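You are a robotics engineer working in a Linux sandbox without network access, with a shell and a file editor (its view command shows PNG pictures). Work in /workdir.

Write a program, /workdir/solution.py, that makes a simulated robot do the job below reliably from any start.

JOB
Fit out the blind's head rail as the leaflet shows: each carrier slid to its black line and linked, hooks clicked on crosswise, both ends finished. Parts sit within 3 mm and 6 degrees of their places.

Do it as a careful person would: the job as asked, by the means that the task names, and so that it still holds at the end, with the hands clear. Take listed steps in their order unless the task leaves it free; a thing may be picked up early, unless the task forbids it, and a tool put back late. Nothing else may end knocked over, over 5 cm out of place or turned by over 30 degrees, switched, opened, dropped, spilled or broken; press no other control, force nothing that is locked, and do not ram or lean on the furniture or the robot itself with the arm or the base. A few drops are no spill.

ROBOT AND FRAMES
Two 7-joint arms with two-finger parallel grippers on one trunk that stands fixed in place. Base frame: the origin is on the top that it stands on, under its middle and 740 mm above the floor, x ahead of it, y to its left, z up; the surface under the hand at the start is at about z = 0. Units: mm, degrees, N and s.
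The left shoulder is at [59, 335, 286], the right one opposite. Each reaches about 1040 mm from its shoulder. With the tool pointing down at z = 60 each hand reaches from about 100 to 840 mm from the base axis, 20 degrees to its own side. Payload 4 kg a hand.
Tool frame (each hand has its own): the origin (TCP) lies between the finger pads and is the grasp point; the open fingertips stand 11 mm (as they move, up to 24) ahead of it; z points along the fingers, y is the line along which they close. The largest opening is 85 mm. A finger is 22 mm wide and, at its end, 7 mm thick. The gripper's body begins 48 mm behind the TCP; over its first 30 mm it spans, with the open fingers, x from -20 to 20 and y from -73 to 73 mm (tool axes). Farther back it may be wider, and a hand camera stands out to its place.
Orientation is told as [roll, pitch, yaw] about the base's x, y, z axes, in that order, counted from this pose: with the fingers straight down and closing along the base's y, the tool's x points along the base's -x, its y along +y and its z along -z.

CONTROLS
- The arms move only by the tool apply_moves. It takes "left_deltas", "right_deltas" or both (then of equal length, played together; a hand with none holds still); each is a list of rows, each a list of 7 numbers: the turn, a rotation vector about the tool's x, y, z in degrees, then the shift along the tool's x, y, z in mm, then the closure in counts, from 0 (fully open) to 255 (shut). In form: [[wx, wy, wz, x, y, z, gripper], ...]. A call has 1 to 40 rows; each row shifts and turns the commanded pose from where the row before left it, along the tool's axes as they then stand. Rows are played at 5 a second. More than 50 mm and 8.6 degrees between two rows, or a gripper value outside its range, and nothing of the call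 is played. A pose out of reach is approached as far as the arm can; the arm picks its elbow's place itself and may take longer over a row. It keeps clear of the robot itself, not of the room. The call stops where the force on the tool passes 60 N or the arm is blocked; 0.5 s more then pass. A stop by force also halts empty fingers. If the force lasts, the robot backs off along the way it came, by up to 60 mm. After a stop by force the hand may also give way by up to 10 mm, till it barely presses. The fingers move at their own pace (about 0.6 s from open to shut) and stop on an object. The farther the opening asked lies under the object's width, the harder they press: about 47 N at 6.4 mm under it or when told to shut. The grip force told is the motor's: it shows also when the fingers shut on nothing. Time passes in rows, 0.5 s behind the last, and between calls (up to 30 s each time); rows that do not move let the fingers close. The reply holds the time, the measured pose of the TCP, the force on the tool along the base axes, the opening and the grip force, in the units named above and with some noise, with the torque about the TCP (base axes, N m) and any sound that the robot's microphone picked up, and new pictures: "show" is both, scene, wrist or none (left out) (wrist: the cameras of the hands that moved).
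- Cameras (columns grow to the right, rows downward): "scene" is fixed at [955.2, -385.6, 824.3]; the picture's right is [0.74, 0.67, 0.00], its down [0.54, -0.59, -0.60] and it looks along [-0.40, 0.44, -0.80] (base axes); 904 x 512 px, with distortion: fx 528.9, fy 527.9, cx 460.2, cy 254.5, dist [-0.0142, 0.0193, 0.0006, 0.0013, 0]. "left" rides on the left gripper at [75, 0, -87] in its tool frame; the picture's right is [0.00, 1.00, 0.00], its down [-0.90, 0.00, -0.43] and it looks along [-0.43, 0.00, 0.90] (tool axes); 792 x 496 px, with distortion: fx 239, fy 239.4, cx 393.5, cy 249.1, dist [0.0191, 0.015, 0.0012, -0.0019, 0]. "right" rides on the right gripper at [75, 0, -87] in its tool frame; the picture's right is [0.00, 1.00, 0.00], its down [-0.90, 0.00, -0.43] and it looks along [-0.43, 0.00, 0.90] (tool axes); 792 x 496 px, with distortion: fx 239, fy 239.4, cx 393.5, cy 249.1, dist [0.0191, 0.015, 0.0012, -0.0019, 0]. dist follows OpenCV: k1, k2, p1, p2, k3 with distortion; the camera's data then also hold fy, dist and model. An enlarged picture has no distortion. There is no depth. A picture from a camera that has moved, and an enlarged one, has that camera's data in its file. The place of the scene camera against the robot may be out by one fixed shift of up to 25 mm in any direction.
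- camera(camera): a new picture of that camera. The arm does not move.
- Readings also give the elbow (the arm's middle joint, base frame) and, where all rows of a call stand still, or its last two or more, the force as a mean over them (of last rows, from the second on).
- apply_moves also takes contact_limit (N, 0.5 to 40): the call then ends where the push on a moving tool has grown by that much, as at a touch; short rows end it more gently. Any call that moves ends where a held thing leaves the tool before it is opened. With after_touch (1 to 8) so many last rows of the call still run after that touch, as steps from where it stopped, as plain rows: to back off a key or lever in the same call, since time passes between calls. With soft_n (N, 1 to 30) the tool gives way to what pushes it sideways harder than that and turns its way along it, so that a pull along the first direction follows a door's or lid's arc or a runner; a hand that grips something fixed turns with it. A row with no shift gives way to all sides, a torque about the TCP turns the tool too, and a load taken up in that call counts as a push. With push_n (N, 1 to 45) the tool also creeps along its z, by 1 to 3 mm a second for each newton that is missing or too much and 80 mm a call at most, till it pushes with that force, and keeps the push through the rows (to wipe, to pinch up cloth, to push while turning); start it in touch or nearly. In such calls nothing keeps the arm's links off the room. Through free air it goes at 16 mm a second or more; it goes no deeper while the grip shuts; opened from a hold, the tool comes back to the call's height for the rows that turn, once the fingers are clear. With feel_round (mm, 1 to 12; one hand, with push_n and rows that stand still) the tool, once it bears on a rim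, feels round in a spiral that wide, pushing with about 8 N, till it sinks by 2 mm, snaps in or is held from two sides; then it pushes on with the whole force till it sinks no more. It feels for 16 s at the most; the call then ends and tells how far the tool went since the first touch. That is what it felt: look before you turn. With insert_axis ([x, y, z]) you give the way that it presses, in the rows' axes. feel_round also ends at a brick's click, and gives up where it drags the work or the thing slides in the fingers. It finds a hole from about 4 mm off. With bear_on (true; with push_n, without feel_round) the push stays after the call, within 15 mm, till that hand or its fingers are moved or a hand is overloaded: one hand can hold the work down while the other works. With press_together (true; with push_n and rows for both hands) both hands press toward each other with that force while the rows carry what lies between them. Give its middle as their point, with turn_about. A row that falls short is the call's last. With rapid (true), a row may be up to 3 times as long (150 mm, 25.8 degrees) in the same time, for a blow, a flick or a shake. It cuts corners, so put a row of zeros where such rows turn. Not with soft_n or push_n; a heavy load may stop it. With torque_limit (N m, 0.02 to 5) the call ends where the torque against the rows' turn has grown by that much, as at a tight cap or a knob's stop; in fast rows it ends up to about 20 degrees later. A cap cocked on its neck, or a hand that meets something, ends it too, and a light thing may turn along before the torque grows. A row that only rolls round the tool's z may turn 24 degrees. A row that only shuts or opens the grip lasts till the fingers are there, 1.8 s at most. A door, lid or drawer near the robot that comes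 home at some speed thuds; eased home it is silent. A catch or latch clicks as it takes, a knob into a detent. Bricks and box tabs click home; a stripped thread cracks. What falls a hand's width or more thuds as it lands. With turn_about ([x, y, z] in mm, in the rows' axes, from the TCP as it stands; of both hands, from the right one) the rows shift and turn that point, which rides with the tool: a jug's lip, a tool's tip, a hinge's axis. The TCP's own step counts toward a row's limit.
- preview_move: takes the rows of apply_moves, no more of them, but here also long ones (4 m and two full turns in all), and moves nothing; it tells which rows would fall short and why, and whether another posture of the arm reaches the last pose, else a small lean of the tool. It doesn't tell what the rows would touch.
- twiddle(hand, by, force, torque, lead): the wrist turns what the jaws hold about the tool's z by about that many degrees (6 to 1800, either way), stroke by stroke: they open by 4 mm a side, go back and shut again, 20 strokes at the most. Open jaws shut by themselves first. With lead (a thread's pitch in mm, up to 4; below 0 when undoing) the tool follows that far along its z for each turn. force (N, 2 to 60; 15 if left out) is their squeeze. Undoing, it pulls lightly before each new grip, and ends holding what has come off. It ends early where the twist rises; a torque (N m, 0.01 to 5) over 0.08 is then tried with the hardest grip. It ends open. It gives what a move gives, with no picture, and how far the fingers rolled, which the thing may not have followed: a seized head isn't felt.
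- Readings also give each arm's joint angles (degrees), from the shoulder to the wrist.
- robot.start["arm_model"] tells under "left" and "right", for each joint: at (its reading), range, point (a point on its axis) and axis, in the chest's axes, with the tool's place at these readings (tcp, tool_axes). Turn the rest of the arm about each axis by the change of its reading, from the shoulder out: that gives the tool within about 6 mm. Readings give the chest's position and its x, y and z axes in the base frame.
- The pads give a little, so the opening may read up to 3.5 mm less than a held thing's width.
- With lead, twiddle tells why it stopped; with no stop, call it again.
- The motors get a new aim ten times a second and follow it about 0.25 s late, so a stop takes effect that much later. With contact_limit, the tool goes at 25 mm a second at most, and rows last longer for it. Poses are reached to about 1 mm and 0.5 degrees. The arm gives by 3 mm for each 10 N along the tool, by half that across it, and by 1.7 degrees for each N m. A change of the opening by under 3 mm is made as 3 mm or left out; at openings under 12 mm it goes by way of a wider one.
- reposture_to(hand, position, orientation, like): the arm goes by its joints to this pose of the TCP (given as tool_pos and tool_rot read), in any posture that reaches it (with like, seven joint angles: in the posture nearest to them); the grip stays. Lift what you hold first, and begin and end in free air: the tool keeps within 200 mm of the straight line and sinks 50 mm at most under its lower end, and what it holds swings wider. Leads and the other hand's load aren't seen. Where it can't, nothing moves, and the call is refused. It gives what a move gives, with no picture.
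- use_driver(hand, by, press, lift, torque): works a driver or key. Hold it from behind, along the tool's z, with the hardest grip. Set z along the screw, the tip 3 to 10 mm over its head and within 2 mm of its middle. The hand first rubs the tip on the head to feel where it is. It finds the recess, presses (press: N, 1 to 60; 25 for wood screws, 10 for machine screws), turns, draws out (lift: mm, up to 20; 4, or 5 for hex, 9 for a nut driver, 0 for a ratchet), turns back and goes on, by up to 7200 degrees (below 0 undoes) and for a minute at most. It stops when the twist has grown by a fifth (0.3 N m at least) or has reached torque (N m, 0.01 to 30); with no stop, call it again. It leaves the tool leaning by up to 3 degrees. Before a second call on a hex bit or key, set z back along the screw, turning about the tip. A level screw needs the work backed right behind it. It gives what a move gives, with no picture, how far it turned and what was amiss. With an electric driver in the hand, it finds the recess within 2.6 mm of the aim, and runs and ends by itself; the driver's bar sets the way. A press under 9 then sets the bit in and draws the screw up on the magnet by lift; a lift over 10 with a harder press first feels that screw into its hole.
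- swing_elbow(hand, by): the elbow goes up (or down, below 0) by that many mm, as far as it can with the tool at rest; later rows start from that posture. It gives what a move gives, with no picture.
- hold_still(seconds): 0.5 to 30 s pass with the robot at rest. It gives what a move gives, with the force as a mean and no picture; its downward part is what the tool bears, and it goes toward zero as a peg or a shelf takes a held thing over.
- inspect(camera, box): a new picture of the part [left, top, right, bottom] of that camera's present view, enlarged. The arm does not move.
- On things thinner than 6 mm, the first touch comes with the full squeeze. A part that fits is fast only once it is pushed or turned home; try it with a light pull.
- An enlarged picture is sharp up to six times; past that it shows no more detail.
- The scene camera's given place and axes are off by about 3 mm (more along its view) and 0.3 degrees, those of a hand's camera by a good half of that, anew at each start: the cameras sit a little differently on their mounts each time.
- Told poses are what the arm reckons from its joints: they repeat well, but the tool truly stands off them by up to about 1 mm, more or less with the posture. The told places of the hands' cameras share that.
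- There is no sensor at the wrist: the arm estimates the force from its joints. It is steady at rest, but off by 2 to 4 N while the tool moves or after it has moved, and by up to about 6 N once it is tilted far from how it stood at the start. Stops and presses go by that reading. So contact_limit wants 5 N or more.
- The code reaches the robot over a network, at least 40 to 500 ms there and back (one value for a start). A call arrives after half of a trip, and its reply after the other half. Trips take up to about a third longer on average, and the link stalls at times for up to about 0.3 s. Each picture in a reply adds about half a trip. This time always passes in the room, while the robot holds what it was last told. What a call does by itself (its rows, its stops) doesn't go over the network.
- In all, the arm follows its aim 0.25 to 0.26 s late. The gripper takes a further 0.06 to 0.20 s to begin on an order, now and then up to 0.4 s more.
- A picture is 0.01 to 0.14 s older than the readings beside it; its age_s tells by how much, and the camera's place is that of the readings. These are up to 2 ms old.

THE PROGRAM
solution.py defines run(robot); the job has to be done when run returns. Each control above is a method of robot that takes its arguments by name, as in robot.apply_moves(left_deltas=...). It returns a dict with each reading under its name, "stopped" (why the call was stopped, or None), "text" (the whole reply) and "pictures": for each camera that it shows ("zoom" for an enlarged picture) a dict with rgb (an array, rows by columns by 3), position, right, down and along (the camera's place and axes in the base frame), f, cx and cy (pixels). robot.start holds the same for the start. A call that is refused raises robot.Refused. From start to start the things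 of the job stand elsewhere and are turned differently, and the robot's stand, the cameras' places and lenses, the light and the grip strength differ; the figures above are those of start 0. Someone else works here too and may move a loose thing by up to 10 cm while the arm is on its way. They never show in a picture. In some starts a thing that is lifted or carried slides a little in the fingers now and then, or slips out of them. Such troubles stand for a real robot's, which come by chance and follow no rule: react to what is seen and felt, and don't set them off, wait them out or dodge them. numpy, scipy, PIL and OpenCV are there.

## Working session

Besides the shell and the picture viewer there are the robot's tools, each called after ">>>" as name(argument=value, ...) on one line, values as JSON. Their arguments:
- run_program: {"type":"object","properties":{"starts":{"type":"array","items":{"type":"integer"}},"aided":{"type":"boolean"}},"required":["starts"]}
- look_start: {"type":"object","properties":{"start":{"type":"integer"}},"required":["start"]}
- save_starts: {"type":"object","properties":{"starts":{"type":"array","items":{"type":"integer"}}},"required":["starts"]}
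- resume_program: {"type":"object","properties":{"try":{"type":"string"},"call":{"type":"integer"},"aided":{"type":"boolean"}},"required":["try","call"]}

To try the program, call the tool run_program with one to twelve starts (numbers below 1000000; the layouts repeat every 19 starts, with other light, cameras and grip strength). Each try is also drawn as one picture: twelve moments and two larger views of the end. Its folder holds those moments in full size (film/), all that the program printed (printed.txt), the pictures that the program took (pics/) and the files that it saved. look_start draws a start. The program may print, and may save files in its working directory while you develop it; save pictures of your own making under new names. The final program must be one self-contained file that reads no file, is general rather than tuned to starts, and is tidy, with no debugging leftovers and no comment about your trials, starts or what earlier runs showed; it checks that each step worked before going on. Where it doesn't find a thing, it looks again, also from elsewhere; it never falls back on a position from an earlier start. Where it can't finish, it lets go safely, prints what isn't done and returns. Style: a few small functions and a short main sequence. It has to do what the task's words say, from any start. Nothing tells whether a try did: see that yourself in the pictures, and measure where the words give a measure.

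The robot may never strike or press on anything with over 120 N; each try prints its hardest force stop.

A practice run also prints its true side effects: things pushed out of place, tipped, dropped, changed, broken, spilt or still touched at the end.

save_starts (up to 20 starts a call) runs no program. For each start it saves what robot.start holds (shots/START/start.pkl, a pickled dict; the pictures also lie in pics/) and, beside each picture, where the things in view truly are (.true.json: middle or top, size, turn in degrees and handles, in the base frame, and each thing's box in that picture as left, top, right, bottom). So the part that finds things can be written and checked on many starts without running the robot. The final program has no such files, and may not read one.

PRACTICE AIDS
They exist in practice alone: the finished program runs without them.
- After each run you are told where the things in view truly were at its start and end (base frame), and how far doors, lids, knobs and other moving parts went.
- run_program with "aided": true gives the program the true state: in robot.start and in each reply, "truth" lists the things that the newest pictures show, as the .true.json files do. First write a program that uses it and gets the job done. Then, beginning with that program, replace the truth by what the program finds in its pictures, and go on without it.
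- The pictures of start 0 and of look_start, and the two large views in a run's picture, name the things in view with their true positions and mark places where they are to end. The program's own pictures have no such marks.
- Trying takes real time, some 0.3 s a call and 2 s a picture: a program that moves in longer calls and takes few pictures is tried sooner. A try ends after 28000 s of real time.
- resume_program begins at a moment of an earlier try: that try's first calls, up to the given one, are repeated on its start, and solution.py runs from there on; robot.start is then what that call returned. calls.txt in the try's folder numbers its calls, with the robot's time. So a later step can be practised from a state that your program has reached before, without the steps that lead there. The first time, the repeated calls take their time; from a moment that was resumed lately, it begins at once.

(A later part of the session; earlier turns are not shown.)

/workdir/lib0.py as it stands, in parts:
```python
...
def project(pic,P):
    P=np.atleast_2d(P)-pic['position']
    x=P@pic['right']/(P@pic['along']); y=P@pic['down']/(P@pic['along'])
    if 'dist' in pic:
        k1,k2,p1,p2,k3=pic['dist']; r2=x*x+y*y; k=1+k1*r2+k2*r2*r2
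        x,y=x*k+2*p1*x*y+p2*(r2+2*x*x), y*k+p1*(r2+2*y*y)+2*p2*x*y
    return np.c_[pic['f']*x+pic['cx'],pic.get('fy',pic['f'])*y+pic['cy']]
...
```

View /tmp/a.png

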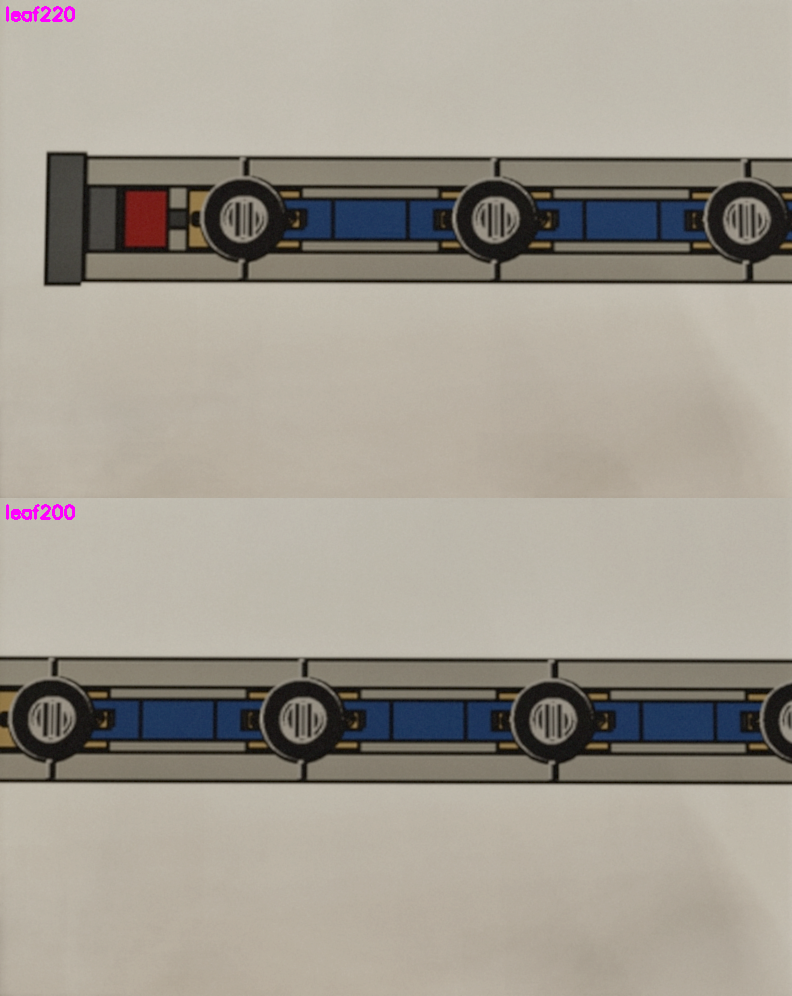

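```bash
mkdir -p /workdir/src; cd /workdir; cat > src/a_geo.py <<'E'
import itertools

import cv2
import numpy as np
from scipy.spatial import ConvexHull
from scipy.spatial.transform import Rotation

X, Y, Z = np.eye(3)
inv = np.linalg.inv


# ---------------------------------------------------------------- geometry

def pose(at=(0, 0, 0), axes=np.eye(3)):
    T = np.eye(4)
    T[:3, :3], T[:3, 3] = axes, at
    return T


def shift(x=0., y=0., z=0.):
    return pose((x, y, z))


def turn(vector, about=(0, 0, 0)):
    """Rotation by a rotation vector in degrees about a point."""
    R = Rotation.from_rotvec(np.array(vector, float), degrees=True).as_matrix()
    return pose(about - R @ about, R)


def turn_between(A, B):
    """Rotation vector from pose A to pose B, in degrees and A's axes."""
    return Rotation.from_matrix(A[:3, :3].T @ B[:3, :3]).as_rotvec(degrees=True)


def blend(A, B, share):
    T = A @ turn(share * turn_between(A, B))
    T[:3, 3] += share * (B - A)[:3, 3]
    return T


def moved(T, points):
    return np.asarray(points, float) @ T[:3, :3].T + T[:3, 3]


def norm(v):
    return np.linalg.norm(v, axis=-1)


def unit(v):
    return v / (norm(v)[..., None] + 1e-12)


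def angle(a, b):
    return np.degrees(np.arccos(np.clip(unit(a) @ unit(b), -1, 1)))


def box(x0, x1, y0, y1, z0, z1, radius=0.):
    """Corner points of a box, with rounded edges if a radius is given."""
    mid, half = np.array([x0 + x1, y0 + y1, z0 + z1]) / 2, np.abs([x1 - x0, y1 - y0, z1 - z0]) / 2
    signs = np.array(list(itertools.product((-1, 1), repeat=3)))
    bulge = unit(np.array(list(itertools.product((0., 1.), repeat=3)))[1:]) if radius else np.zeros((1, 3))
    return (mid + signs[:, None] * (half - radius + radius * bulge)).reshape(-1, 3)


def lathe(*rings, x=0., sides=24):
    """Corner points of a round body about z; each ring is (radius, height)."""
    a = np.arange(sides) * 2 * np.pi / sides
    return np.vstack([np.c_[x + r * np.cos(a), r * np.sin(a), np.full(sides, z)] for r, z in rings])


def hole(at, normal, radius):
    """Outline of a round hole in a face."""
    u = unit(np.cross(normal, [.3, .5, .8]))
    a = np.arange(20)[:, None] * np.pi / 10
    return at + radius * (np.cos(a) * u + np.sin(a) * np.cross(normal, u)), normal


def patch(x0, x1, y0, y1, z, normal=Z):
    """Outline of a slot or a printed mark in a level face."""
    return np.array([[x0, y0, z], [x1, y0, z], [x1, y1, z], [x0, y1, z]], float), normal


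class Shape:
    """A union of convex solids with outlines on its faces, sampled along its edges."""

    def __init__(self, solids, outlines=(), step=1.5):
        self.solids = [np.asarray(s, float) for s in solids]
        hulls = [ConvexHull(s) for s in self.solids]
        faces = [np.unique(h.equations.round(3), axis=0) for h in hulls]
        self.planes, self.first = np.vstack(faces), np.cumsum([0] + [len(f) for f in faces[:-1]])
        self.corners = np.vstack(self.solids)
        self.middle = (self.corners.min(0) + self.corners.max(0)) / 2
        self.radius = norm(self.corners - self.middle).max()
        edges = [(loop[i - 1], loop[i], n, n) for loop, n in outlines for i in range(len(loop))]
        for h in hulls:
            for i, k in itertools.product(range(len(h.simplices)), range(3)):
                n, m = h.equations[i, :3], h.equations[h.neighbors[i, k], :3]
                if i < h.neighbors[i, k] and n @ m < .999:
                    edges.append((*h.points[np.delete(h.simplices[i], k)], n, m))
        rows = []
        for a, b, n, m in edges:
            count = int(np.ceil(norm(b - a) / step)) if norm(b - a) > .5 or n @ m == 1 else 0
            rows += [(*(a + (b - a) * (i + .5) / count), *unit(b - a), *n, *m, norm(b - a) / count)
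                     for i in range(count)]
        rows = np.array(rows)
        p, n, m = rows[:, :3], rows[:, 6:9], rows[:, 9:12]
        drawn, crease = (n * m).sum(1) > .9999, (n * m).sum(1) < .8
        filled = sum(self.distance(p + .15 * unit(i * n + j * m + 1e-9)) < 0 for i in (-1, 1) for j in (-1, 1))
        keep = drawn | (self.distance(p) > -.05) & ~(crease & (filled % 2 == 0))
        self.points, self.tangents, self.faces = p[keep], rows[keep, 3:6], rows[keep, 6:12].reshape(-1, 2, 3)
        self.lengths, self.sharp = rows[keep, 12], (drawn | crease)[keep]

    def distance(self, points):
        """How far points lie outside the shape (a lower bound; below 0 inside)."""
        d = points @ self.planes[:, :3].T + self.planes[:, 3]
        return np.maximum.reduceat(d, self.first, axis=1).min(1)

    def hides(self, points, eye, margin=-.25):
        """Which points the shape, grown by a margin, hides from the eye."""
        near = (points @ self.planes[:, :3].T + self.planes[:, 3] - margin).astype(np.float32)
        far = (self.planes[:, :3] @ eye + self.planes[:, 3] - margin).astype(np.float32)
        t = near / (near - far + 1e-9)
        enter = np.maximum.reduceat(np.where(near > 0, np.where(far > 0, 2, t), 0), self.first, axis=1)
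        leave = np.minimum.reduceat(np.where((near <= 0) & (far > 0), t, 1), self.first, axis=1)
        return (enter < leave).any(1)

    def seen_edges(self, eye):
        """Indices of the edge samples that show from the eye."""
        front = np.einsum('ikj,ij->ik', self.faces, unit(eye - self.points)) > .01
        seen = np.flatnonzero((front[:, 0] != front[:, 1]) | self.sharp & front[:, 0])
        return seen[~self.hides(self.points[seen], eye)]
E
cat > src/b_view.py <<'E'


# ---------------------------------------------------------------- fitting shapes to pictures

def camera_pose(picture):
    axes = np.c_[picture['right'], picture['down'], picture['along']]
    return pose(picture['position'], Rotation.from_matrix(axes).as_matrix())


class View:
    """A picture without distortion, its camera's pose and the shapes that block its sight."""

    def __init__(self, picture, correction=np.eye(4)):
        self.rgb, self.f = picture['rgb'], picture['f']
        self.centre = np.array([picture['cx'], picture['cy']])
        if 'dist' in picture:
            K = np.array([[self.f, 0, picture['cx']], [0, picture['fy'], picture['cy']], [0, 0, 1]])
            square = K.copy()
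            square[1, 1] = self.f
            self.rgb = cv2.undistort(self.rgb, K, np.asarray(picture['dist']), None, square)
        self.pose = camera_pose(picture) @ correction
        self.blockers, self.tensors = [], {}

    @property
    def eye(self):
        return self.pose[:3, 3]

    def project(self, points):
        p = (np.asarray(points, float) - self.eye) @ self.pose[:3, :3]
        return p[..., :2] / np.maximum(p[..., 2:], 1) * self.f + self.centre

    def on_level(self, pixels, z):
        """Where the rays through pixels meet a height."""
        uv = (np.asarray(pixels, float) - self.centre) / self.f
        rays = np.concatenate([uv, np.ones_like(uv[..., :1])], -1) @ self.pose[:3, :3].T
        return self.eye + rays * (z - self.eye[2]) / np.minimum(rays[..., 2:], -1e-3)

    def pixels_per_mm(self, point):
        return self.f / max((point - self.eye) @ self.pose[:3, 2], 1)

    def shows(self, points, border=3):
        """Which points lie in the picture and behind no blocker."""
        uv = self.project(points)
        ok = ((uv > border) & (uv < np.array(self.rgb.shape[1::-1]) - 1 - border)).all(1)
        for shape, T in self.blockers:
            if ok.any():
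                ok[ok] = ~shape.hides(moved(inv(T), points[ok]), moved(inv(T), self.eye), .4)
        return ok

    def tensor(self, level):
        """Products of the colour gradients in the picture halved so many times."""
        if level not in self.tensors:
            image = np.sqrt(self.rgb.astype(np.float32) + 6)
            for _ in range(level):
                image = cv2.pyrDown(image)
            image = cv2.GaussianBlur(image, (0, 0), .7 if level else 1.1)
            gx, gy = (cv2.Sobel(image, cv2.CV_32F, d, 1 - d, scale=1 / 8) for d in (1, 0))
            self.tensors[level] = np.dstack([(gx * gx).sum(2), (gx * gy).sum(2), (gy * gy).sum(2)])
        return self.tensors[level]

    def edges(self, shape, T):
        """The shape's visible edge samples: points, their pixels, normals in the picture, weights."""
        seen = shape.seen_edges(moved(inv(T), self.eye))
        seen = seen[self.shows(moved(T, shape.points[seen]))]
        points = moved(T, shape.points[seen])
        uv = self.project(points)
        along = self.project(points + shape.tangents[seen] @ T[:3, :3].T) - uv
        weights = shape.lengths[seen] * norm(along) / self.pixels_per_mm(moved(T, shape.middle))
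        return points, uv, unit(along[:, ::-1] * [1, -1]), weights


def contrast(tensor, normals):
    """Strength of the edges that run square to the normals."""
    nx, ny = normals[..., 0], normals[..., 1]
    across = nx * nx * tensor[..., 0] + 2 * nx * ny * tensor[..., 1] + ny * ny * tensor[..., 2]
    return np.sqrt(np.maximum(across - 4 * (tensor[..., 0] + tensor[..., 2] - across), 0))


def nearest_edges(view, uv, normals, reach):
    """Offsets (pixels) and strengths (0 to 1) of the best edges within reach along the normals."""
    level = int(np.clip(np.log2(reach / 3), 0, 3))
    size = 2 ** level
    taps = np.arange(-int(reach / size) - 2, int(reach / size) + 3)
    at = (uv[:, None] / size + taps[:, None] * normals[:, None]).astype(np.float32)
    c = contrast(cv2.remap(view.tensor(level), at, None, cv2.INTER_LINEAR), normals[:, None])
    before, mid, after = c[:, :-2], c[:, 1:-1], c[:, 2:]
    peak = (mid > before) & (mid >= after)
    offsets = size * (taps[1:-1] + peak * .5 * (after - before) / np.maximum(2 * mid - before - after, 1e-6))
    strengths = peak * mid ** 2 / (mid ** 2 + .07 ** 2)
    best = (strengths * mid ** .25 * np.exp(-(offsets / reach) ** 2)).argmax(1)[:, None]
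    return np.take_along_axis(offsets, best, 1)[:, 0], np.take_along_axis(strengths, best, 1)[:, 0]


def fit(shape, T, views, reaches=(3, 2, 1.2, .7, .4), slack=(20, 20, 20, 30, 30, 30)):
    """Moves a shape onto the edges in the views, within ever shorter reaches (mm).

    slack is how freely it shifts (mm) and turns (degrees) in its own axes.
    Returns the pose and the share of its edges that the pictures bear out."""
    start, hold = T, np.diag(1 / np.square(slack))
    for reach in reaches:
        samples = []
        for view in views:
            points, uv, normals, weights = view.edges(shape, T)
            if len(points):
                scale = view.pixels_per_mm(moved(T, shape.middle))
                wide = max(reach * scale, 1.5)
                offsets, strengths = nearest_edges(view, uv, normals, wide)
                local, goal = moved(inv(T), points), (uv * normals).sum(1) + offsets
                samples.append((view, local, normals, goal, weights, strengths, scale, wide))
        if not samples:
            return T, 0.
        for _ in range(3):
            H, found, total = hold.copy(), 0., 1e-9
            g = hold @ np.r_[moved(inv(T) @ start, shape.middle) - shape.middle, turn_between(T, start)]
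            for view, local, normals, goal, weights, strengths, scale, wide in samples:
                points = moved(T, local)
                miss = goal - (view.project(points) * normals).sum(1)
                p = (points - view.eye) @ view.pose[:3, :3]
                slope = np.c_[normals, -(normals * p[:, :2]).sum(1) / p[:, 2]] * view.f / p[:, 2:] / scale
                slope = slope @ view.pose[:3, :3].T @ T[:3, :3]
                J = np.c_[slope, np.radians(np.cross(local - shape.middle, slope))]
                w = weights * strengths / (1 + (miss / wide * 2) ** 2) ** 2
                H, g = H + J.T * w @ J, g + J.T * w @ miss / scale
                found += (weights * strengths * np.exp(-(miss / wide) ** 2)).sum()
                total += weights.sum()
            step = np.linalg.solve(H, g)
            T = T @ shift(*step[:3]) @ turn(step[3:], shape.middle)
    return T, found / total
E
cat > dev.py <<'E'
import pickle,json,sys,time,glob
from PIL import Image
def overlay(view,items,gamma=.7,crop=None,scale=1,text=None):
    import cv2,numpy as np
    im=(255*(view.rgb/255.)**gamma).astype(np.uint8)
    if scale!=1: im=cv2.resize(im,None,fx=scale,fy=scale,interpolation=cv2.INTER_CUBIC)
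    allp=[]
    for shape,T in items:
        p,uv,n,w=view.edges(shape,T); uv=(uv+.5)*scale-.5; allp.append(uv)
        for u in uv: cv2.circle(im,(int(u[0]*16),int(u[1]*16)),14,(0,255,255) ,-1,cv2.LINE_AA,4)
    if crop:
        c=(view.project(items[0][1][:3,:3]@items[0][0].middle+items[0][1][:3,3])*scale).astype(int); h=crop//2
        im=cv2.copyMakeBorder(im,crop,crop,crop,crop,0); c=np.clip(c,-h,np.array(im.shape[1::-1])-2*crop+h)+crop
        im=im[c[1]-h:c[1]+h,c[0]-h:c[0]+h].copy()
    if text: cv2.putText(im,text,(3,14),0,.45,(255,0,255),1,cv2.LINE_AA)
    return im
def grid(ims,cols,out='/tmp/a.png'):
    import numpy as np
    ims=list(ims)
    while len(ims)%cols: ims.append(ims[0]*0)
    Image.fromarray(np.vstack([np.hstack(ims[i:i+cols]) for i in range(0,len(ims),cols)])).save(out)
E
cat > measure.py <<'E'
import sys
exec(open('src/a_geo.py').read()+open('src/b_view.py').read())
from dev import *
np.set_printoptions(precision=2,suppress=True,linewidth=150)
Zs=pickle.load(open('runs/005_start5/close5.pkl','rb')); Z2=pickle.load(open('runs/007_start5/z.pkl','rb'))
def carrier(L=36,W=33,hb=20,nw=19,H=36,rc=5,hc=40.5,rs=3,top=49,px=14.3,rp=2.25,hp=41,hz=10,hr=3.7,r=1.2,sc=1,pc=1.2):
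    return Shape([box(-L/2,L/2,-W/2,W/2,0,hb,r),box(-L/2,L/2,-nw/2,nw/2,hb-3,H),lathe((rc,H),(rc,hc)),lathe((rs,hc),(rs,top-sc),(rs-sc,top))]+[lathe((rp,H),(rp,hp-pc),(rp-pc,hp),x=s*px) for s in(-1,1)],[hole(np.array([s*L/2,0,hz]),s*X,hr) for s in(-1,1)])
def stop(L=14,W=33,hb=20,nw=19,H=36,hz=10,hr=3.7,r=1.2):
    return Shape([box(-L/2,L/2,-W/2,W/2,0,hb,r),box(-L/2,L/2,-nw/2,nw/2,hb-3,H)],[hole(np.array([s*L/2,0,hz]),s*X,hr) for s in(-1,1)])
def plug(t=12,W=42,H=32,l=12,w=33,z0=3.5,z1=23.5,hz=13,hr=3.7,r=1,r2=1.2):
    return Shape([box(0,t,-W/2,W/2,0,H,r),box(-l,0,-w/2,w/2,z0,z1,r2)],[hole(np.array([-l,0,hz]),-X,hr)])
def link(L=67,W=13,t=4,bl=24,H=14,s0=21,s1=30,sw=6.4,r=.8):
    return Shape([box(-L/2,L/2,-W/2,W/2,0,t),box(-bl/2,bl/2,-W/2,W/2,t,H,r)],[patch(s*s0,s*s1,-sw/2,sw/2,t) for s in(-1,1)])
def hook(R=13.5,t=3,rh=7,hh=12,c=1,H=33,b0=1,b1=3.2,bw=12,hr=4):
    return Shape([lathe((R,0),(R,t),sides=32),lathe((rh,t),(rh,hh),(rh-c,hh+c))]+[box(s*b0,s*b1,-bw/2,bw/2,hh+c,H) for s in(-1,1)],[hole(np.zeros(3),-Z,hr)])
def eye(R=8,h=19,c=1,rr=6.5,rz=25.5,rt=1.8,ri=3.5,hr=4):
    ring=moved(shift(0,0,rz)@turn(90*X),lathe((rr,-rt),(rr,rt)))
    return Shape([lathe((R,0),(R,h),(R-c,h+c)),ring],[hole(np.zeros(3),-Z,hr)]+[hole(np.array([0,s*rt,rz]),s*Y,ri) for s in(-1,1)])
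def mid(c,R,h): return pose(c)@R@shift(0,0,-h)
import inspect
def solve(fn,sets,fixed,it=6):
    P={k:float(v.default) for k,v in inspect.signature(fn).parameters.items()}
    free=[k for k in P if k not in fixed]
    items=[]
    for views,T in sets:
        sh=fn(**P); T,s=fit(sh,T,views,(5,4,3,3,2,2,1.2))
        items+=[[v,T] for v in views]
    for i in range(it):
        sh=fn(**P); reach=[1.5,1.2,.9,.6,.5,.4,.4,.4][i]
        alt={k:fn(**{**P,k:P[k]+.02}) for k in free}
        from scipy.spatial import cKDTree
        D={}
        for k in free:
            j=cKDTree(np.c_[alt[k].points,alt[k].faces.sum(1)]).query(np.c_[sh.points,sh.faces.sum(1)])[1]; D[k]=np.clip((alt[k].points[j]-sh.points)/.02,-1.5,1.5)
        n=len(free); H=np.eye(n+6*len(items))*.02; g=np.zeros(len(H))
        for a,(v,T) in enumerate(items):
            T,s=fit(sh,T,[v],(reach,),slack=(1,1,1,1,1,1)); items[a][1]=T
            pts,uv,nr,w=v.edges(sh,T); loc=moved(inv(T),pts); j=cKDTree(sh.points).query(loc)[1]
            sc=v.pixels_per_mm(T[:3,3]); off,st=nearest_edges(v,uv,nr,reach*sc)
            sl=np.stack([((v.project(pts+.01*T[:3,k])-uv)*nr).sum(1)/.01/sc for k in range(3)],1)
            J=np.zeros((len(pts),len(H)))
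            for b,k in enumerate(free): J[:,b]=(sl*D[k][j]).sum(1)
            J[:,n+6*a:n+6*a+6]=np.c_[sl,np.radians(np.cross(loc-sh.middle,sl))]
            w=w*st/(1+(off/sc/reach*2)**2)**2
            H+=J.T*w@J; g+=J.T*w@off/sc
        d=np.linalg.solve(H,g)
        for b,k in enumerate(free): P[k]+=np.clip(d[b],-1,1)
        for a in range(len(items)): e=d[n+6*a:n+6*a+6]; items[a][1]=items[a][1]@shift(*e[:3])@turn(e[3:],sh.middle)
    print(fn.__name__,{k:round(float(v),2) for k,v in P.items()})
    sh=fn(**P); out=[]
    for v,T in items:
        T,s=fit(sh,T,[v],(.4,)); print('   ',moved(T,sh.middle),round(s,2),end=''); out.append(overlay(v,[(sh,T)],crop=420))
    print(); return out
V=lambda Zs,p:[View(Zs[k]) for k in Zs if k.startswith(p)]
if __name__=='__main__':
    o=[]
    o+=solve(carrier,[(V(Zs,'carrier'),mid([482,310,32.5],turn(-136*Z),24.5))],['L'],8)[:2]
    o+=solve(stop,[(V(Zs,'stop')[1:],mid([638,77,7],turn(-18*Z)@turn(90*Y),18))],['W'],8)[:2]
    o+=solve(plug,[(V(Zs,'plug'),mid([572,215,24],turn(90*Z),16))],['W'],8)[1:3]
    o+=solve(link,[(V(Zs,'link'),mid([555,-302,15],turn(95*Z),7))],['L'],8)[::2]
    o+=solve(hook,[(V(Zs,'hookup'),mid([498,-338,24.5],turn(91*Z),16.5)),(V(Zs,'hookly'),mid([508,-236,16],turn(-6*Z)@turn(109*Y),16.5))],['R'],8)[3:5]
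    o+=solve(eye,[(V(Z2,'eye'),mid([541,93,16],turn(160*Z)@turn(90*Y)@turn(15*Z),16))],['R'],8)[1:3]
    grid(o,4)
E
time python3 measure.py
```

```text
carrier {'L': 36.0, 'W': 32.38, 'hb': 21.01, 'nw': 19.0, 'H': 36.33, 'rc': 4.77, 'hc': 40.96, 'rs': 3.01, 'top': 49.46, 'px': 14.48, 'rp': 2.19, 'hp': 40.76, 'hz': 9.39, 'hr': 3.95, 'r': 0.55, 'sc': 1.02, 'pc': 1.44}
    [481.69 311.67  36.52] 0.65    [480.95 312.49  34.65] 0.83    [480.25 310.1   34.47] 0.84    [482.08 309.19  33.99] 0.84
stop {'L': 13.54, 'W': 33.0, 'hb': 18.78, 'nw': 19.19, 'H': 35.35, 'hz': 9.07, 'hr': 3.8, 'r': 1.02}
    [632.62  76.69  12.62] 0.35    [637.05  73.9   11.36] 0.86    [640.74  77.24  11.06] 0.79
plug {'t': 12.0, 'W': 42.0, 'H': 32.12, 'l': 12.04, 'w': 33.5, 'z0': 4.39, 'z1': 22.11, 'hz': 13.06, 'hr': 4.03, 'r': -0.06, 'r2': 0.01}
    [572.86 216.5   23.47] 0.57    [574.   217.56  23.58] 0.82    [570.29 217.5   23.85] 0.88    [570.84 214.17  24.38] 0.86
link {'L': 67.0, 'W': 13.11, 't': 3.96, 'bl': 23.84, 'H': 13.72, 's0': 20.95, 's1': 31.15, 'sw': 5.75, 'r': 0.37}
    [ 554.85 -302.56   10.66] 0.97    [ 558.15 -302.46   11.95] 0.9    [ 554.97 -299.82   11.92] 0.86    [ 552.06 -303.03   11.77] 0.92
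hook {'R': 13.5, 't': 3.0, 'rh': 7.0, 'hh': 12.53, 'c': 0.78, 'H': 33.31, 'b0': 0.88, 'b1': 3.08, 'bw': 12.06, 'hr': 4.08}
    [ 497.55 -337.84   21.07] 0.73    [ 501.05 -338.1    21.64] 0.76    [ 498.02 -336.39   23.05] 0.73    [ 495.11 -338.5    21.31] 0.83    [ 508.36 -236.43   10.95] 0.87    [ 511.74 -236.37   13.24] 0.83    [ 508.68 -231.07   10.8 ] 0.76    [ 506.67 -236.87   13.69] 0.73
eye {'R': 8.0, 'h': 19.11, 'c': 0.66, 'rr': 6.81, 'rz': 24.85, 'rt': 1.89, 'ri': 3.71, 'hr': 4.67}
    [542.59  89.57  18.07] 0.18    [542.64  89.17  19.32] 0.15    [542.88  90.69  14.92] 0.15    [543.99  90.91  16.94] 0.2
real	0m17.875s
user	0m26.012s
sys	0m0.403s
```

View /tmp/a.png

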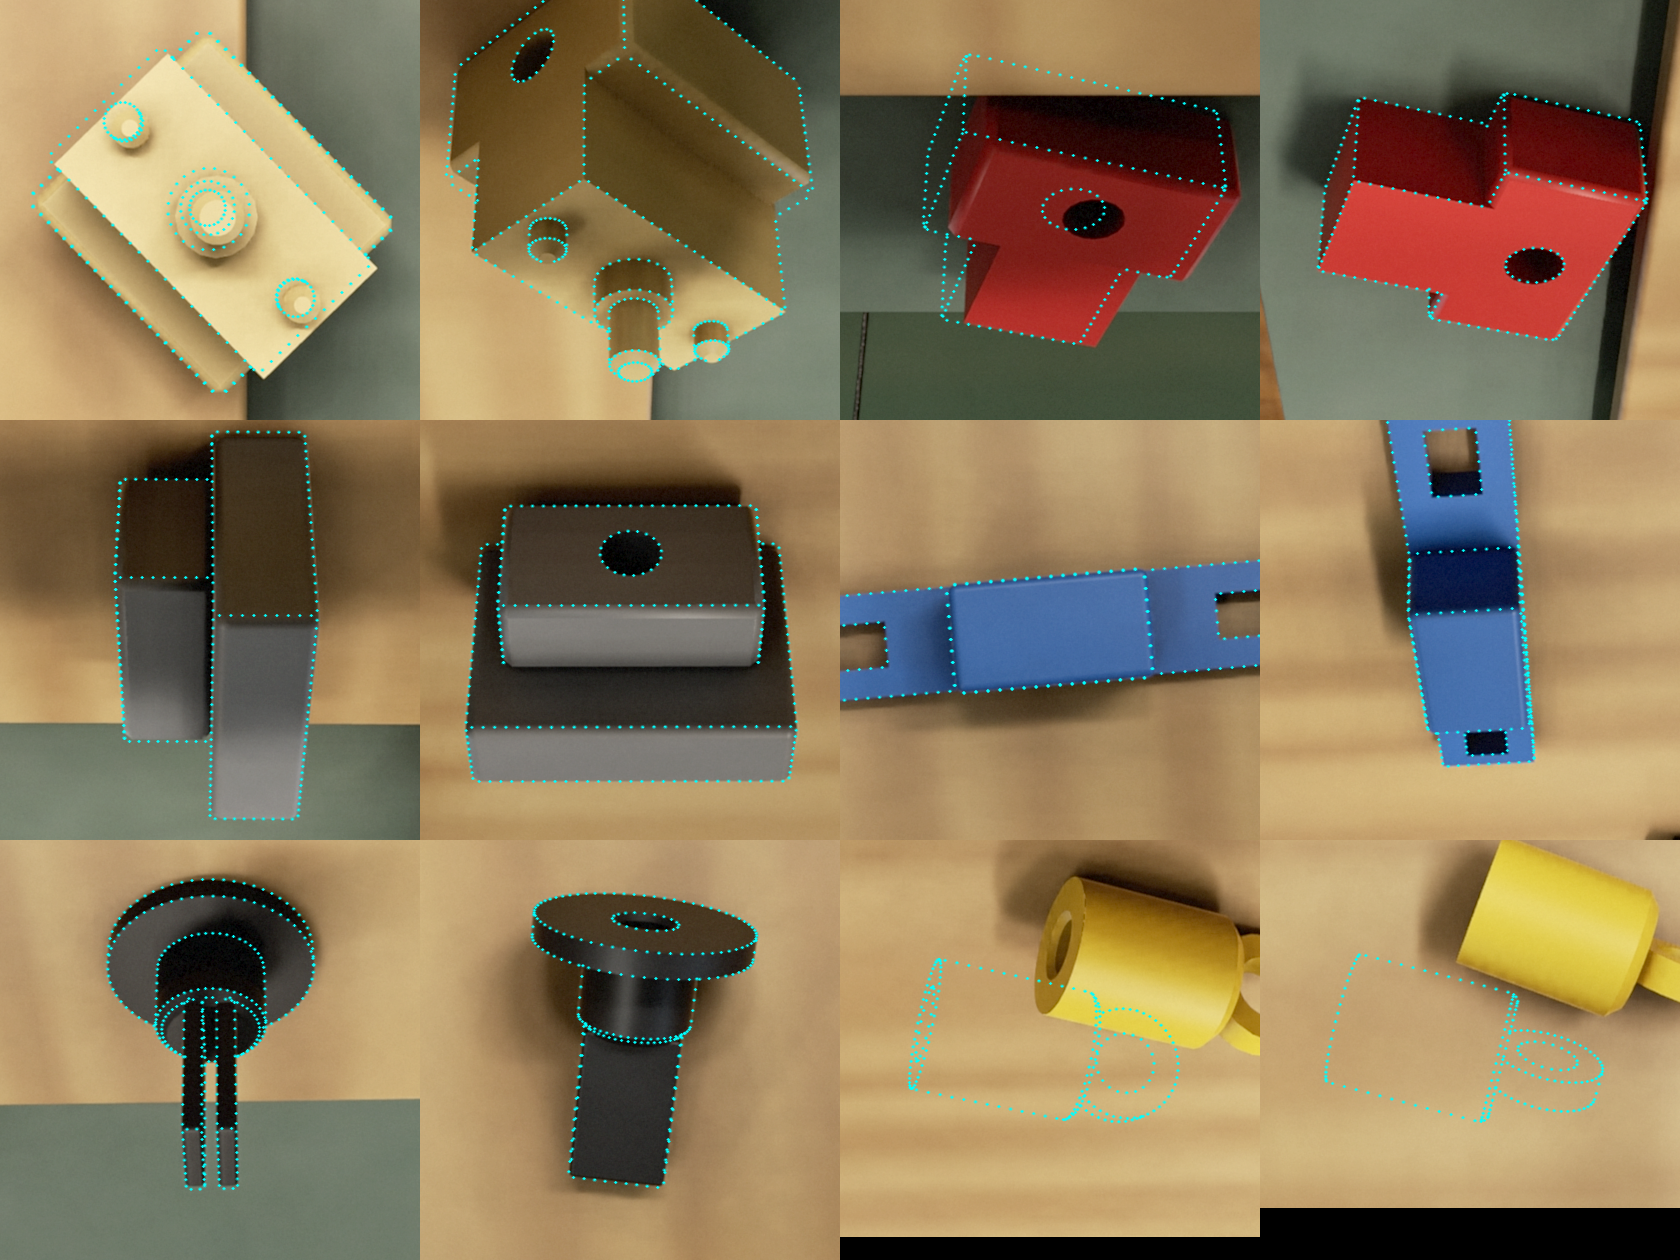

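```bash
cd /workdir; cat > src/e_arm.py <<'E'


# ---------------------------------------------------------------- the arms

DOWN = pose(axes=np.diag([-1., 1, -1]))
OPENINGS, COUNTS = (0, 4.4, 15.2, 28.4, 45.2, 58.4, 72.4, 85.2), (255, 240, 210, 170, 120, 80, 40, 0)


def upright_tool(at, yaw=0.):
    return shift(*at) @ turn(yaw * Z) @ DOWN


class Arm:
    """One arm with its gripper and camera. T is the measured tool pose, aim the commanded one."""

    def __init__(self, robot, side):
        self.robot, self.side, self.counts = robot, side, 0
        self.read(robot.start)
        self.aim = self.T
        self.lens = robot.start['pictures'][side]
        self.mount, self.correction = inv(self.T) @ camera_pose(self.lens), np.eye(4)
        model = robot.start['arm_model'][side]
        joints = np.array(model['point']) + robot.start['chest position']
        self.shoulder = joints[1]
        self.upper, self.fore = norm(joints[3] - joints[1]), norm(joints[5] - joints[3])
        self.length = norm(np.array(model['tcp']) - model['point'][5])

    def read(self, reply):
        axes = Rotation.from_euler('xyz', reply[self.side + '_tool_rot'], degrees=True).as_matrix()
        self.T = pose(reply[self.side + '_tool_pos'], axes) @ DOWN
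        self.force = np.array(reply[self.side + '_contact_force'])
        self.width, self.joints = reply[self.side + '_width'], reply[self.side + '_joint angles']
        self.text = reply['text']

    def rows(self, way, step, twist):
        """Rows that lead from the commanded pose through the poses of a way."""
        rows, last = [], self.aim
        for goal in way:
            count = int(max(norm((goal - last)[:3, 3]) / step, norm(turn_between(last, goal)) / twist)) + 1
            stages = [blend(last, goal, i / count) for i in range(count + 1)]
            rows += [[*map(float, np.r_[turn_between(A, B), (inv(A) @ B)[:3, 3]]), self.counts]
                     for A, B in zip(stages, stages[1:])]
            last = goal
        return rows

    def move(self, *way, step=45., twist=8.4, **options):
        """Goes through the poses; returns why it was stopped, or None."""
        rows = self.rows(way + way[-1:], step, twist)
        for i in range(0, len(rows), 40):
            reply = self.robot.apply_moves(**{self.side + '_deltas': rows[i:i + 40]}, **options)
            self.read(reply)
            if reply['stopped']:
                self.aim = self.T
                return reply['stopped']
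        self.aim = way[-1]

    def set_fingers(self, opening):
        self.counts = int(round(np.interp(opening, OPENINGS, COUNTS)))
        self.read(self.robot.apply_moves(**{self.side + '_deltas': [[0] * 6 + [self.counts]]}))

    def photo(self, points, zoom=6.):
        """An enlarged view that just holds the points."""
        p = moved(inv(self.T @ self.mount @ self.correction), np.reshape(points, (-1, 3)))
        uv = p[:, :2] / np.maximum(p[:, 2:], 1) * self.lens['f'] + [self.lens['cx'], self.lens['cy']]
        size = np.array(self.lens['rgb'].shape[1::-1], float)
        half = size / 2 * np.clip((np.ptp(uv, axis=0) / size).max(), 1 / zoom, .95)
        mid = np.clip((uv.min(0) + uv.max(0)) / 2, half, size - half)
        corners = [int(v) for v in np.r_[mid - half, mid + half]]
        picture = self.robot.inspect(camera=self.side, box=corners)['pictures']['zoom']
        self.T = camera_pose(picture) @ inv(self.mount)
        return View(picture, self.correction)
E
cat > collect.py <<'E'


import pickle,time
def run(robot):
    t0=time.time()
    arms={s:Arm(robot,s) for s in('left','right')}; D={'truth':robot.start['truth'],'fing':[],'survey':[],'close':[],'start':robot.start}
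    def dump(v,a): return dict(jpg=cv2.imencode('.png',v.rgb)[1],pose=v.pose,f=v.f,centre=v.centre,T=a.T,side=a.side,w=a.width,mount=a.mount)
    rail=[t for t in D['truth'] if 'rail' in t['name']][0]
    for s,a in arms.items():
        sg=1 if s=='left' else -1
        a.move(pose([*a.T[:2,3],335],a.T[:3,:3]))
    for s,a in arms.items():
        sg=1 if s=='left' else -1
        for x in (635,375):
            a.move(upright_tool([x,260*sg,335],0 if x>500 else 15*sg))
            v=a.photo(moved(a.T,[[190,0,335],[-190,0,335]])); D['survey'].append(dump(v,a))
        a.move(upright_tool([330,560*sg,200],60*sg))
        for w in (50,20):
            a.set_fingers(w)
            D['fing'].append(dump(a.photo(moved(a.T,box(-11,11,-w/2-10,w/2+10,-25,30))),a))
        a.set_fingers(85.2)
    print('survey',time.time()-t0)
    done=[]
    for s,a in arms.items():
        sg=1 if s=='left' else -1
        a.move(upright_tool([500,400*sg,200],20*sg))
        for t in sorted(D['truth'],key=lambda t:-sg*t['centre'][1]):
            c=np.array(t['centre'])
            if 'rail' in t['name'] or (s=='left')!=(t['name'][0] in 'srg') or any(norm(c-d)<65 for d in done) or c[0]<300: continue
            done.append(c); pair=[]
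            for k in (1,-1):
                F=shift(c[0],c[1],0)@turn(15*sg*Z)
                a.move(F@upright_tool([40,k*sg*65,110]))
                pair.append(dump(a.photo(moved(F,box(-60,60,-60,60,20,21))),a))
            D['close'].append(pair)
        a.move(upright_tool([450,400*sg,250],20*sg),upright_tool([330,560*sg,250],60*sg))
    print('all',time.time()-t0,len(done))
    pickle.dump(D,open('data.pkl','wb'))
E
cat src/a_geo.py src/b_view.py src/e_arm.py collect.py > solution.py
```

```text
(no output)
```

>>> run_program(starts=[19,22,26,29], aided=true)

```text
start 19: the program ran to its end; ended at 80 s after 74 calls; force stops 0; side effects: none; picture: runs/009_start19/film.png
truly, at the start (base frame, mm): blind head rail middle [423.0, 82.0, 22.0], turned -89.0 degrees; slat carrier middle [507.0, 131.0, 33.0], turned -160.0 degrees; slat carrier middle [594.0, 252.0, 33.0], turned -179.0 degrees; slat carrier middle [570.0, 180.0, 33.0], turned 73.0 degrees; slat carrier middle [454.0, 343.0, 25.0], turned -139.0 degrees; slat carrier middle [622.0, 120.0, 33.0], turned 90.0 degrees; red end stop middle [691.0, 203.0, 7.0], turned 84.0 degrees; grey end plug middle [678.0, 108.0, 21.0], turned 99.0 degrees; blue spacer link middle [538.0, -244.0, 15.0], turned 100.0 degrees; blue spacer link middle [595.0, -218.0, 15.0], turned 148.0 degrees; blue spacer link middle [615.0, -130.0, 15.0], turned 180.0 degrees; blue spacer link middle [648.0, -6.0, 13.0], turned -81.0 degrees; black slat hook middle [578.0, -331.0, 17.0], turned -95.0 degrees; black slat hook middle [475.0, -240.0, 8.0], turned 72.0 degrees; black slat hook middle [573.0, -75.0, 16.0], turned 106.0 degrees; black slat hook middle [557.0, 5.0, 9.0], turned -173.0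 degrees
truly, at the end (base frame, mm): blind head rail middle [423.0, 82.0, 22.0], turned -89.0 degrees; slat carrier middle [507.0, 131.0, 33.0], turned -160.0 degrees; slat carrier middle [594.0, 252.0, 33.0], turned -179.0 degrees; slat carrier middle [570.0, 180.0, 33.0], turned 73.0 degrees; slat carrier middle [454.0, 343.0, 25.0], turned -139.0 degrees; slat carrier middle [622.0, 120.0, 33.0], turned 90.0 degrees; red end stop middle [691.0, 203.0, 7.0], turned 84.0 degrees; grey end plug middle [678.0, 108.0, 21.0], turned 99.0 degrees; blue spacer link middle [538.0, -244.0, 15.0], turned 100.0 degrees; blue spacer link middle [595.0, -218.0, 15.0], turned 148.0 degrees; blue spacer link middle [615.0, -130.0, 15.0], turned 180.0 degrees; blue spacer link middle [648.0, -6.0, 13.0], turned -81.0 degrees; black slat hook middle [578.0, -331.0, 17.0], turned -95.0 degrees; black slat hook middle [475.0, -240.0, 8.0], turned 72.0 degrees; black slat hook middle [573.0, -75.0, 16.0], turned 106.0 degrees; black slat hook middle [557.0, 5.0, 9.0], turned -173.0 degrees
survey 24.038316011428833
all 87.66208863258362 12

start 22: the program ran to its end; ended at 80 s after 82 calls; force stops 0; side effects: none; picture: runs/009_start22/film.png
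truly, at the start (base frame, mm): blind head rail middle [370.0, 80.0, 22.0], turned 90.0 degrees; slat carrier middle [486.0, 428.0, 30.0], turned -150.0 degrees; slat carrier middle [402.0, 347.0, 25.0], turned -135.0 degrees; slat carrier middle [419.0, 186.0, 25.0], turned 84.0 degrees; slat carrier middle [493.0, 326.0, 33.0], turned -85.0 degrees; slat carrier middle [604.0, 162.0, 33.0], turned 169.0 degrees; red end stop middle [644.0, 248.0, 7.0], turned -162.0 degrees; grey end plug middle [625.0, 436.0, 12.0], turned 41.0 degrees; blue spacer link middle [331.0, -183.0, 7.0], turned 60.0 degrees; blue spacer link middle [546.0, -158.0, 15.0], turned -163.0 degrees; blue spacer link middle [565.0, -80.0, 15.0], turned 180.0 degrees; blue spacer link middle [579.0, -16.0, 15.0], turned 121.0 degrees; black slat hook middle [419.0, -192.0, 8.0], turned -89.0 degrees; black slat hook middle [418.0, -239.0, 8.0], turned 150.0 degrees; black slat hook middle [562.0, -250.0, 15.0], turned -67.0 degrees; black slat hook middle [515.0, 13.0, 16.0], turned -154.0 degrees
truly, at the end (base frame, mm): blind head rail middle [370.0, 80.0, 22.0], turned 90.0 degrees; slat carrier middle [486.0, 428.0, 30.0], turned -150.0 degrees; slat carrier middle [402.0, 347.0, 25.0], turned -135.0 degrees; slat carrier middle [419.0, 186.0, 25.0], turned 84.0 degrees; slat carrier middle [493.0, 326.0, 33.0], turned -85.0 degrees; slat carrier middle [604.0, 162.0, 33.0], turned 169.0 degrees; red end stop middle [644.0, 248.0, 7.0], turned -162.0 degrees; grey end plug middle [625.0, 436.0, 12.0], turned 41.0 degrees; blue spacer link middle [331.0, -183.0, 7.0], turned 60.0 degrees; blue spacer link middle [546.0, -158.0, 15.0], turned -163.0 degrees; blue spacer link middle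 [565.0, -80.0, 15.0], turned 180.0 degrees; blue spacer link middle [579.0, -16.0, 15.0], turned 121.0 degrees; black slat hook middle [419.0, -192.0, 8.0], turned -89.0 degrees; black slat hook middle [418.0, -239.0, 8.0], turned 150.0 degrees; black slat hook middle [562.0, -250.0, 15.0], turned -67.0 degrees; black slat hook middle [515.0, 13.0, 16.0], turned -154.0 degrees
survey 22.59549379348755
all 92.37204933166504 14

start 26: the program ran to its end; ended at 86 s after 66 calls; force stops 0; side effects: none; picture: runs/009_start26/film.png
truly, at the start (base frame, mm): blind head rail middle [316.0, 24.0, 22.0], turned -134.0 degrees; slat carrier middle [567.0, 48.0, 33.0], turned -110.0 degrees; slat carrier middle [721.0, 209.0, 33.0], turned 150.0 degrees; slat carrier middle [580.0, 222.0, 25.0], turned 73.0 degrees; slat carrier middle [546.0, 168.0, 25.0], turned 114.0 degrees; slat carrier middle [577.0, -70.0, 29.0], turned -175.0 degrees; red end stop middle [634.0, 28.0, 26.0], turned -137.0 degrees; grey end plug middle [765.0, 97.0, 21.0], turned -81.0 degrees; blue spacer link middle [342.0, -216.0, 15.0], turned -26.0 degrees; blue spacer link middle [286.0, -287.0, 15.0], turned 113.0 degrees; blue spacer link middle [407.0, -185.0, 15.0], turned 135.0 degrees; blue spacer link middle [343.0, -332.0, 12.0], turned -153.0 degrees; black slat hook middle [245.0, -223.0, 25.0], turned 45.0 degrees; black slat hook middle [226.0, -169.0, 9.0], turned 28.0 degrees; black slat hook middle [258.0, -139.0, 12.0], turned 150.0 degrees; black slat hook middle [370.0, -124.0, 16.0], turned 147.0 degrees
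truly, at the end (base frame, mm): blind head rail middle [316.0, 24.0, 22.0], turned -134.0 degrees; slat carrier middle [567.0, 48.0, 33.0], turned -110.0 degrees; slat carrier middle [721.0, 209.0, 33.0], turned 150.0 degrees; slat carrier middle [580.0, 222.0, 25.0], turned 73.0 degrees; slat carrier middle [546.0, 168.0, 25.0], turned 114.0 degrees; slat carrier middle [577.0, -70.0, 29.0], turned -175.0 degrees; red end stop middle [634.0, 28.0, 26.0], turned -137.0 degrees; grey end plug middle [765.0, 97.0, 21.0], turned -81.0 degrees; blue spacer link middle [342.0, -216.0, 15.0], turned -26.0 degrees; blue spacer link middle [286.0, -287.0, 15.0], turned 113.0 degrees; blue spacer link middle [407.0, -185.0, 15.0], turned 135.0 degrees; blue spacer link middle [343.0, -332.0, 12.0], turned -153.0 degrees; black slat hook middle [245.0, -223.0, 25.0], turned 45.0 degrees; black slat hook middle [226.0, -169.0, 9.0], turned 28.0 degrees; black slat hook middle [258.0, -139.0, 12.0], turned 150.0 degrees; black slat hook middle [370.0, -124.0, 16.0], turned 147.0 degrees
survey 31.721633434295654
all 94.18020629882812 10

start 29: the program ran to its end; ended at 91 s after 82 calls; force stops 0; side effects: none; picture: runs/009_start29/film.png
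truly, at the start (base frame, mm): blind head rail middle [416.0, 33.0, 22.0], turned 87.0 degrees; slat carrier middle [579.0, 130.0, 33.0], turned -160.0 degrees; slat carrier middle [476.0, 178.0, 29.0], turned 112.0 degrees; slat carrier middle [559.0, 223.0, 33.0], turned 179.0 degrees; slat carrier middle [440.0, 317.0, 25.0], turned 21.0 degrees; slat carrier middle [682.0, 95.0, 29.0], turned -84.0 degrees; red end stop middle [648.0, 189.0, 26.0], turned -126.0 degrees; grey end plug middle [660.0, 304.0, 24.0], turned -13.0 degrees; blue spacer link middle [479.0, -230.0, 7.0], turned -89.0 degrees; blue spacer link middle [588.0, -239.0, 15.0], turned 56.0 degrees; blue spacer link middle [599.0, -137.0, 15.0], turned 113.0 degrees; blue spacer link middle [635.0, -20.0, 15.0], turned 126.0 degrees; black slat hook middle [452.0, -290.0, 8.0], turned 147.0 degrees; black slat hook middle [528.0, -216.0, 25.0], turned 90.0 degrees; black slat hook middle [528.0, -160.0, 25.0], turned 90.0 degrees; black slat hook middle [537.0, -24.0, 16.0], turned 153.0 degrees
truly, at the end (base frame, mm): blind head rail middle [416.0, 33.0, 22.0], turned 87.0 degrees; slat carrier middle [579.0, 130.0, 33.0], turned -160.0 degrees; slat carrier middle [476.0, 178.0, 29.0], turned 112.0 degrees; slat carrier middle [559.0, 223.0, 33.0], turned 179.0 degrees; slat carrier middle [440.0, 317.0, 25.0], turned 21.0 degrees; slat carrier middle [682.0, 95.0, 29.0], turned -84.0 degrees; red end stop middle [648.0, 189.0, 26.0], turned -126.0 degrees; grey end plug middle [660.0, 304.0, 24.0], turned -13.0 degrees; blue spacer link middle [479.0, -230.0, 7.0], turned -89.0 degrees; blue spacer link middle [588.0, -239.0, 15.0], turned 56.0 degrees; blue spacer link middle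 [599.0, -137.0, 15.0], turned 113.0 degrees; blue spacer link middle [635.0, -20.0, 15.0], turned 126.0 degrees; black slat hook middle [452.0, -290.0, 8.0], turned 147.0 degrees; black slat hook middle [528.0, -216.0, 25.0], turned 90.0 degrees; black slat hook middle [528.0, -160.0, 25.0], turned 90.0 degrees; black slat hook middle [537.0, -24.0, 16.0], turned 153.0 degrees
survey 24.016649961471558
all 99.38540267944336 14
```

```bash
cd /workdir; ls runs; df -h /workdir | tail -1; du -sh runs/*
```

```text
002_start5
003_start5
004_start5
005_start5
006_start7
007_start5
008_start5
009_start19
009_start22
009_start26
009_start29
/dev/vda        252G  1.8G   80G   3% /
8.1M	runs/002_start5
13M	runs/003_start5
13M	runs/004_start5
77M	runs/005_start5
1.7M	runs/006_start7
37M	runs/007_start5
12M	runs/008_start5
43M	runs/009_start19
44M	runs/009_start22
34M	runs/009_start26
48M	runs/009_start29
```

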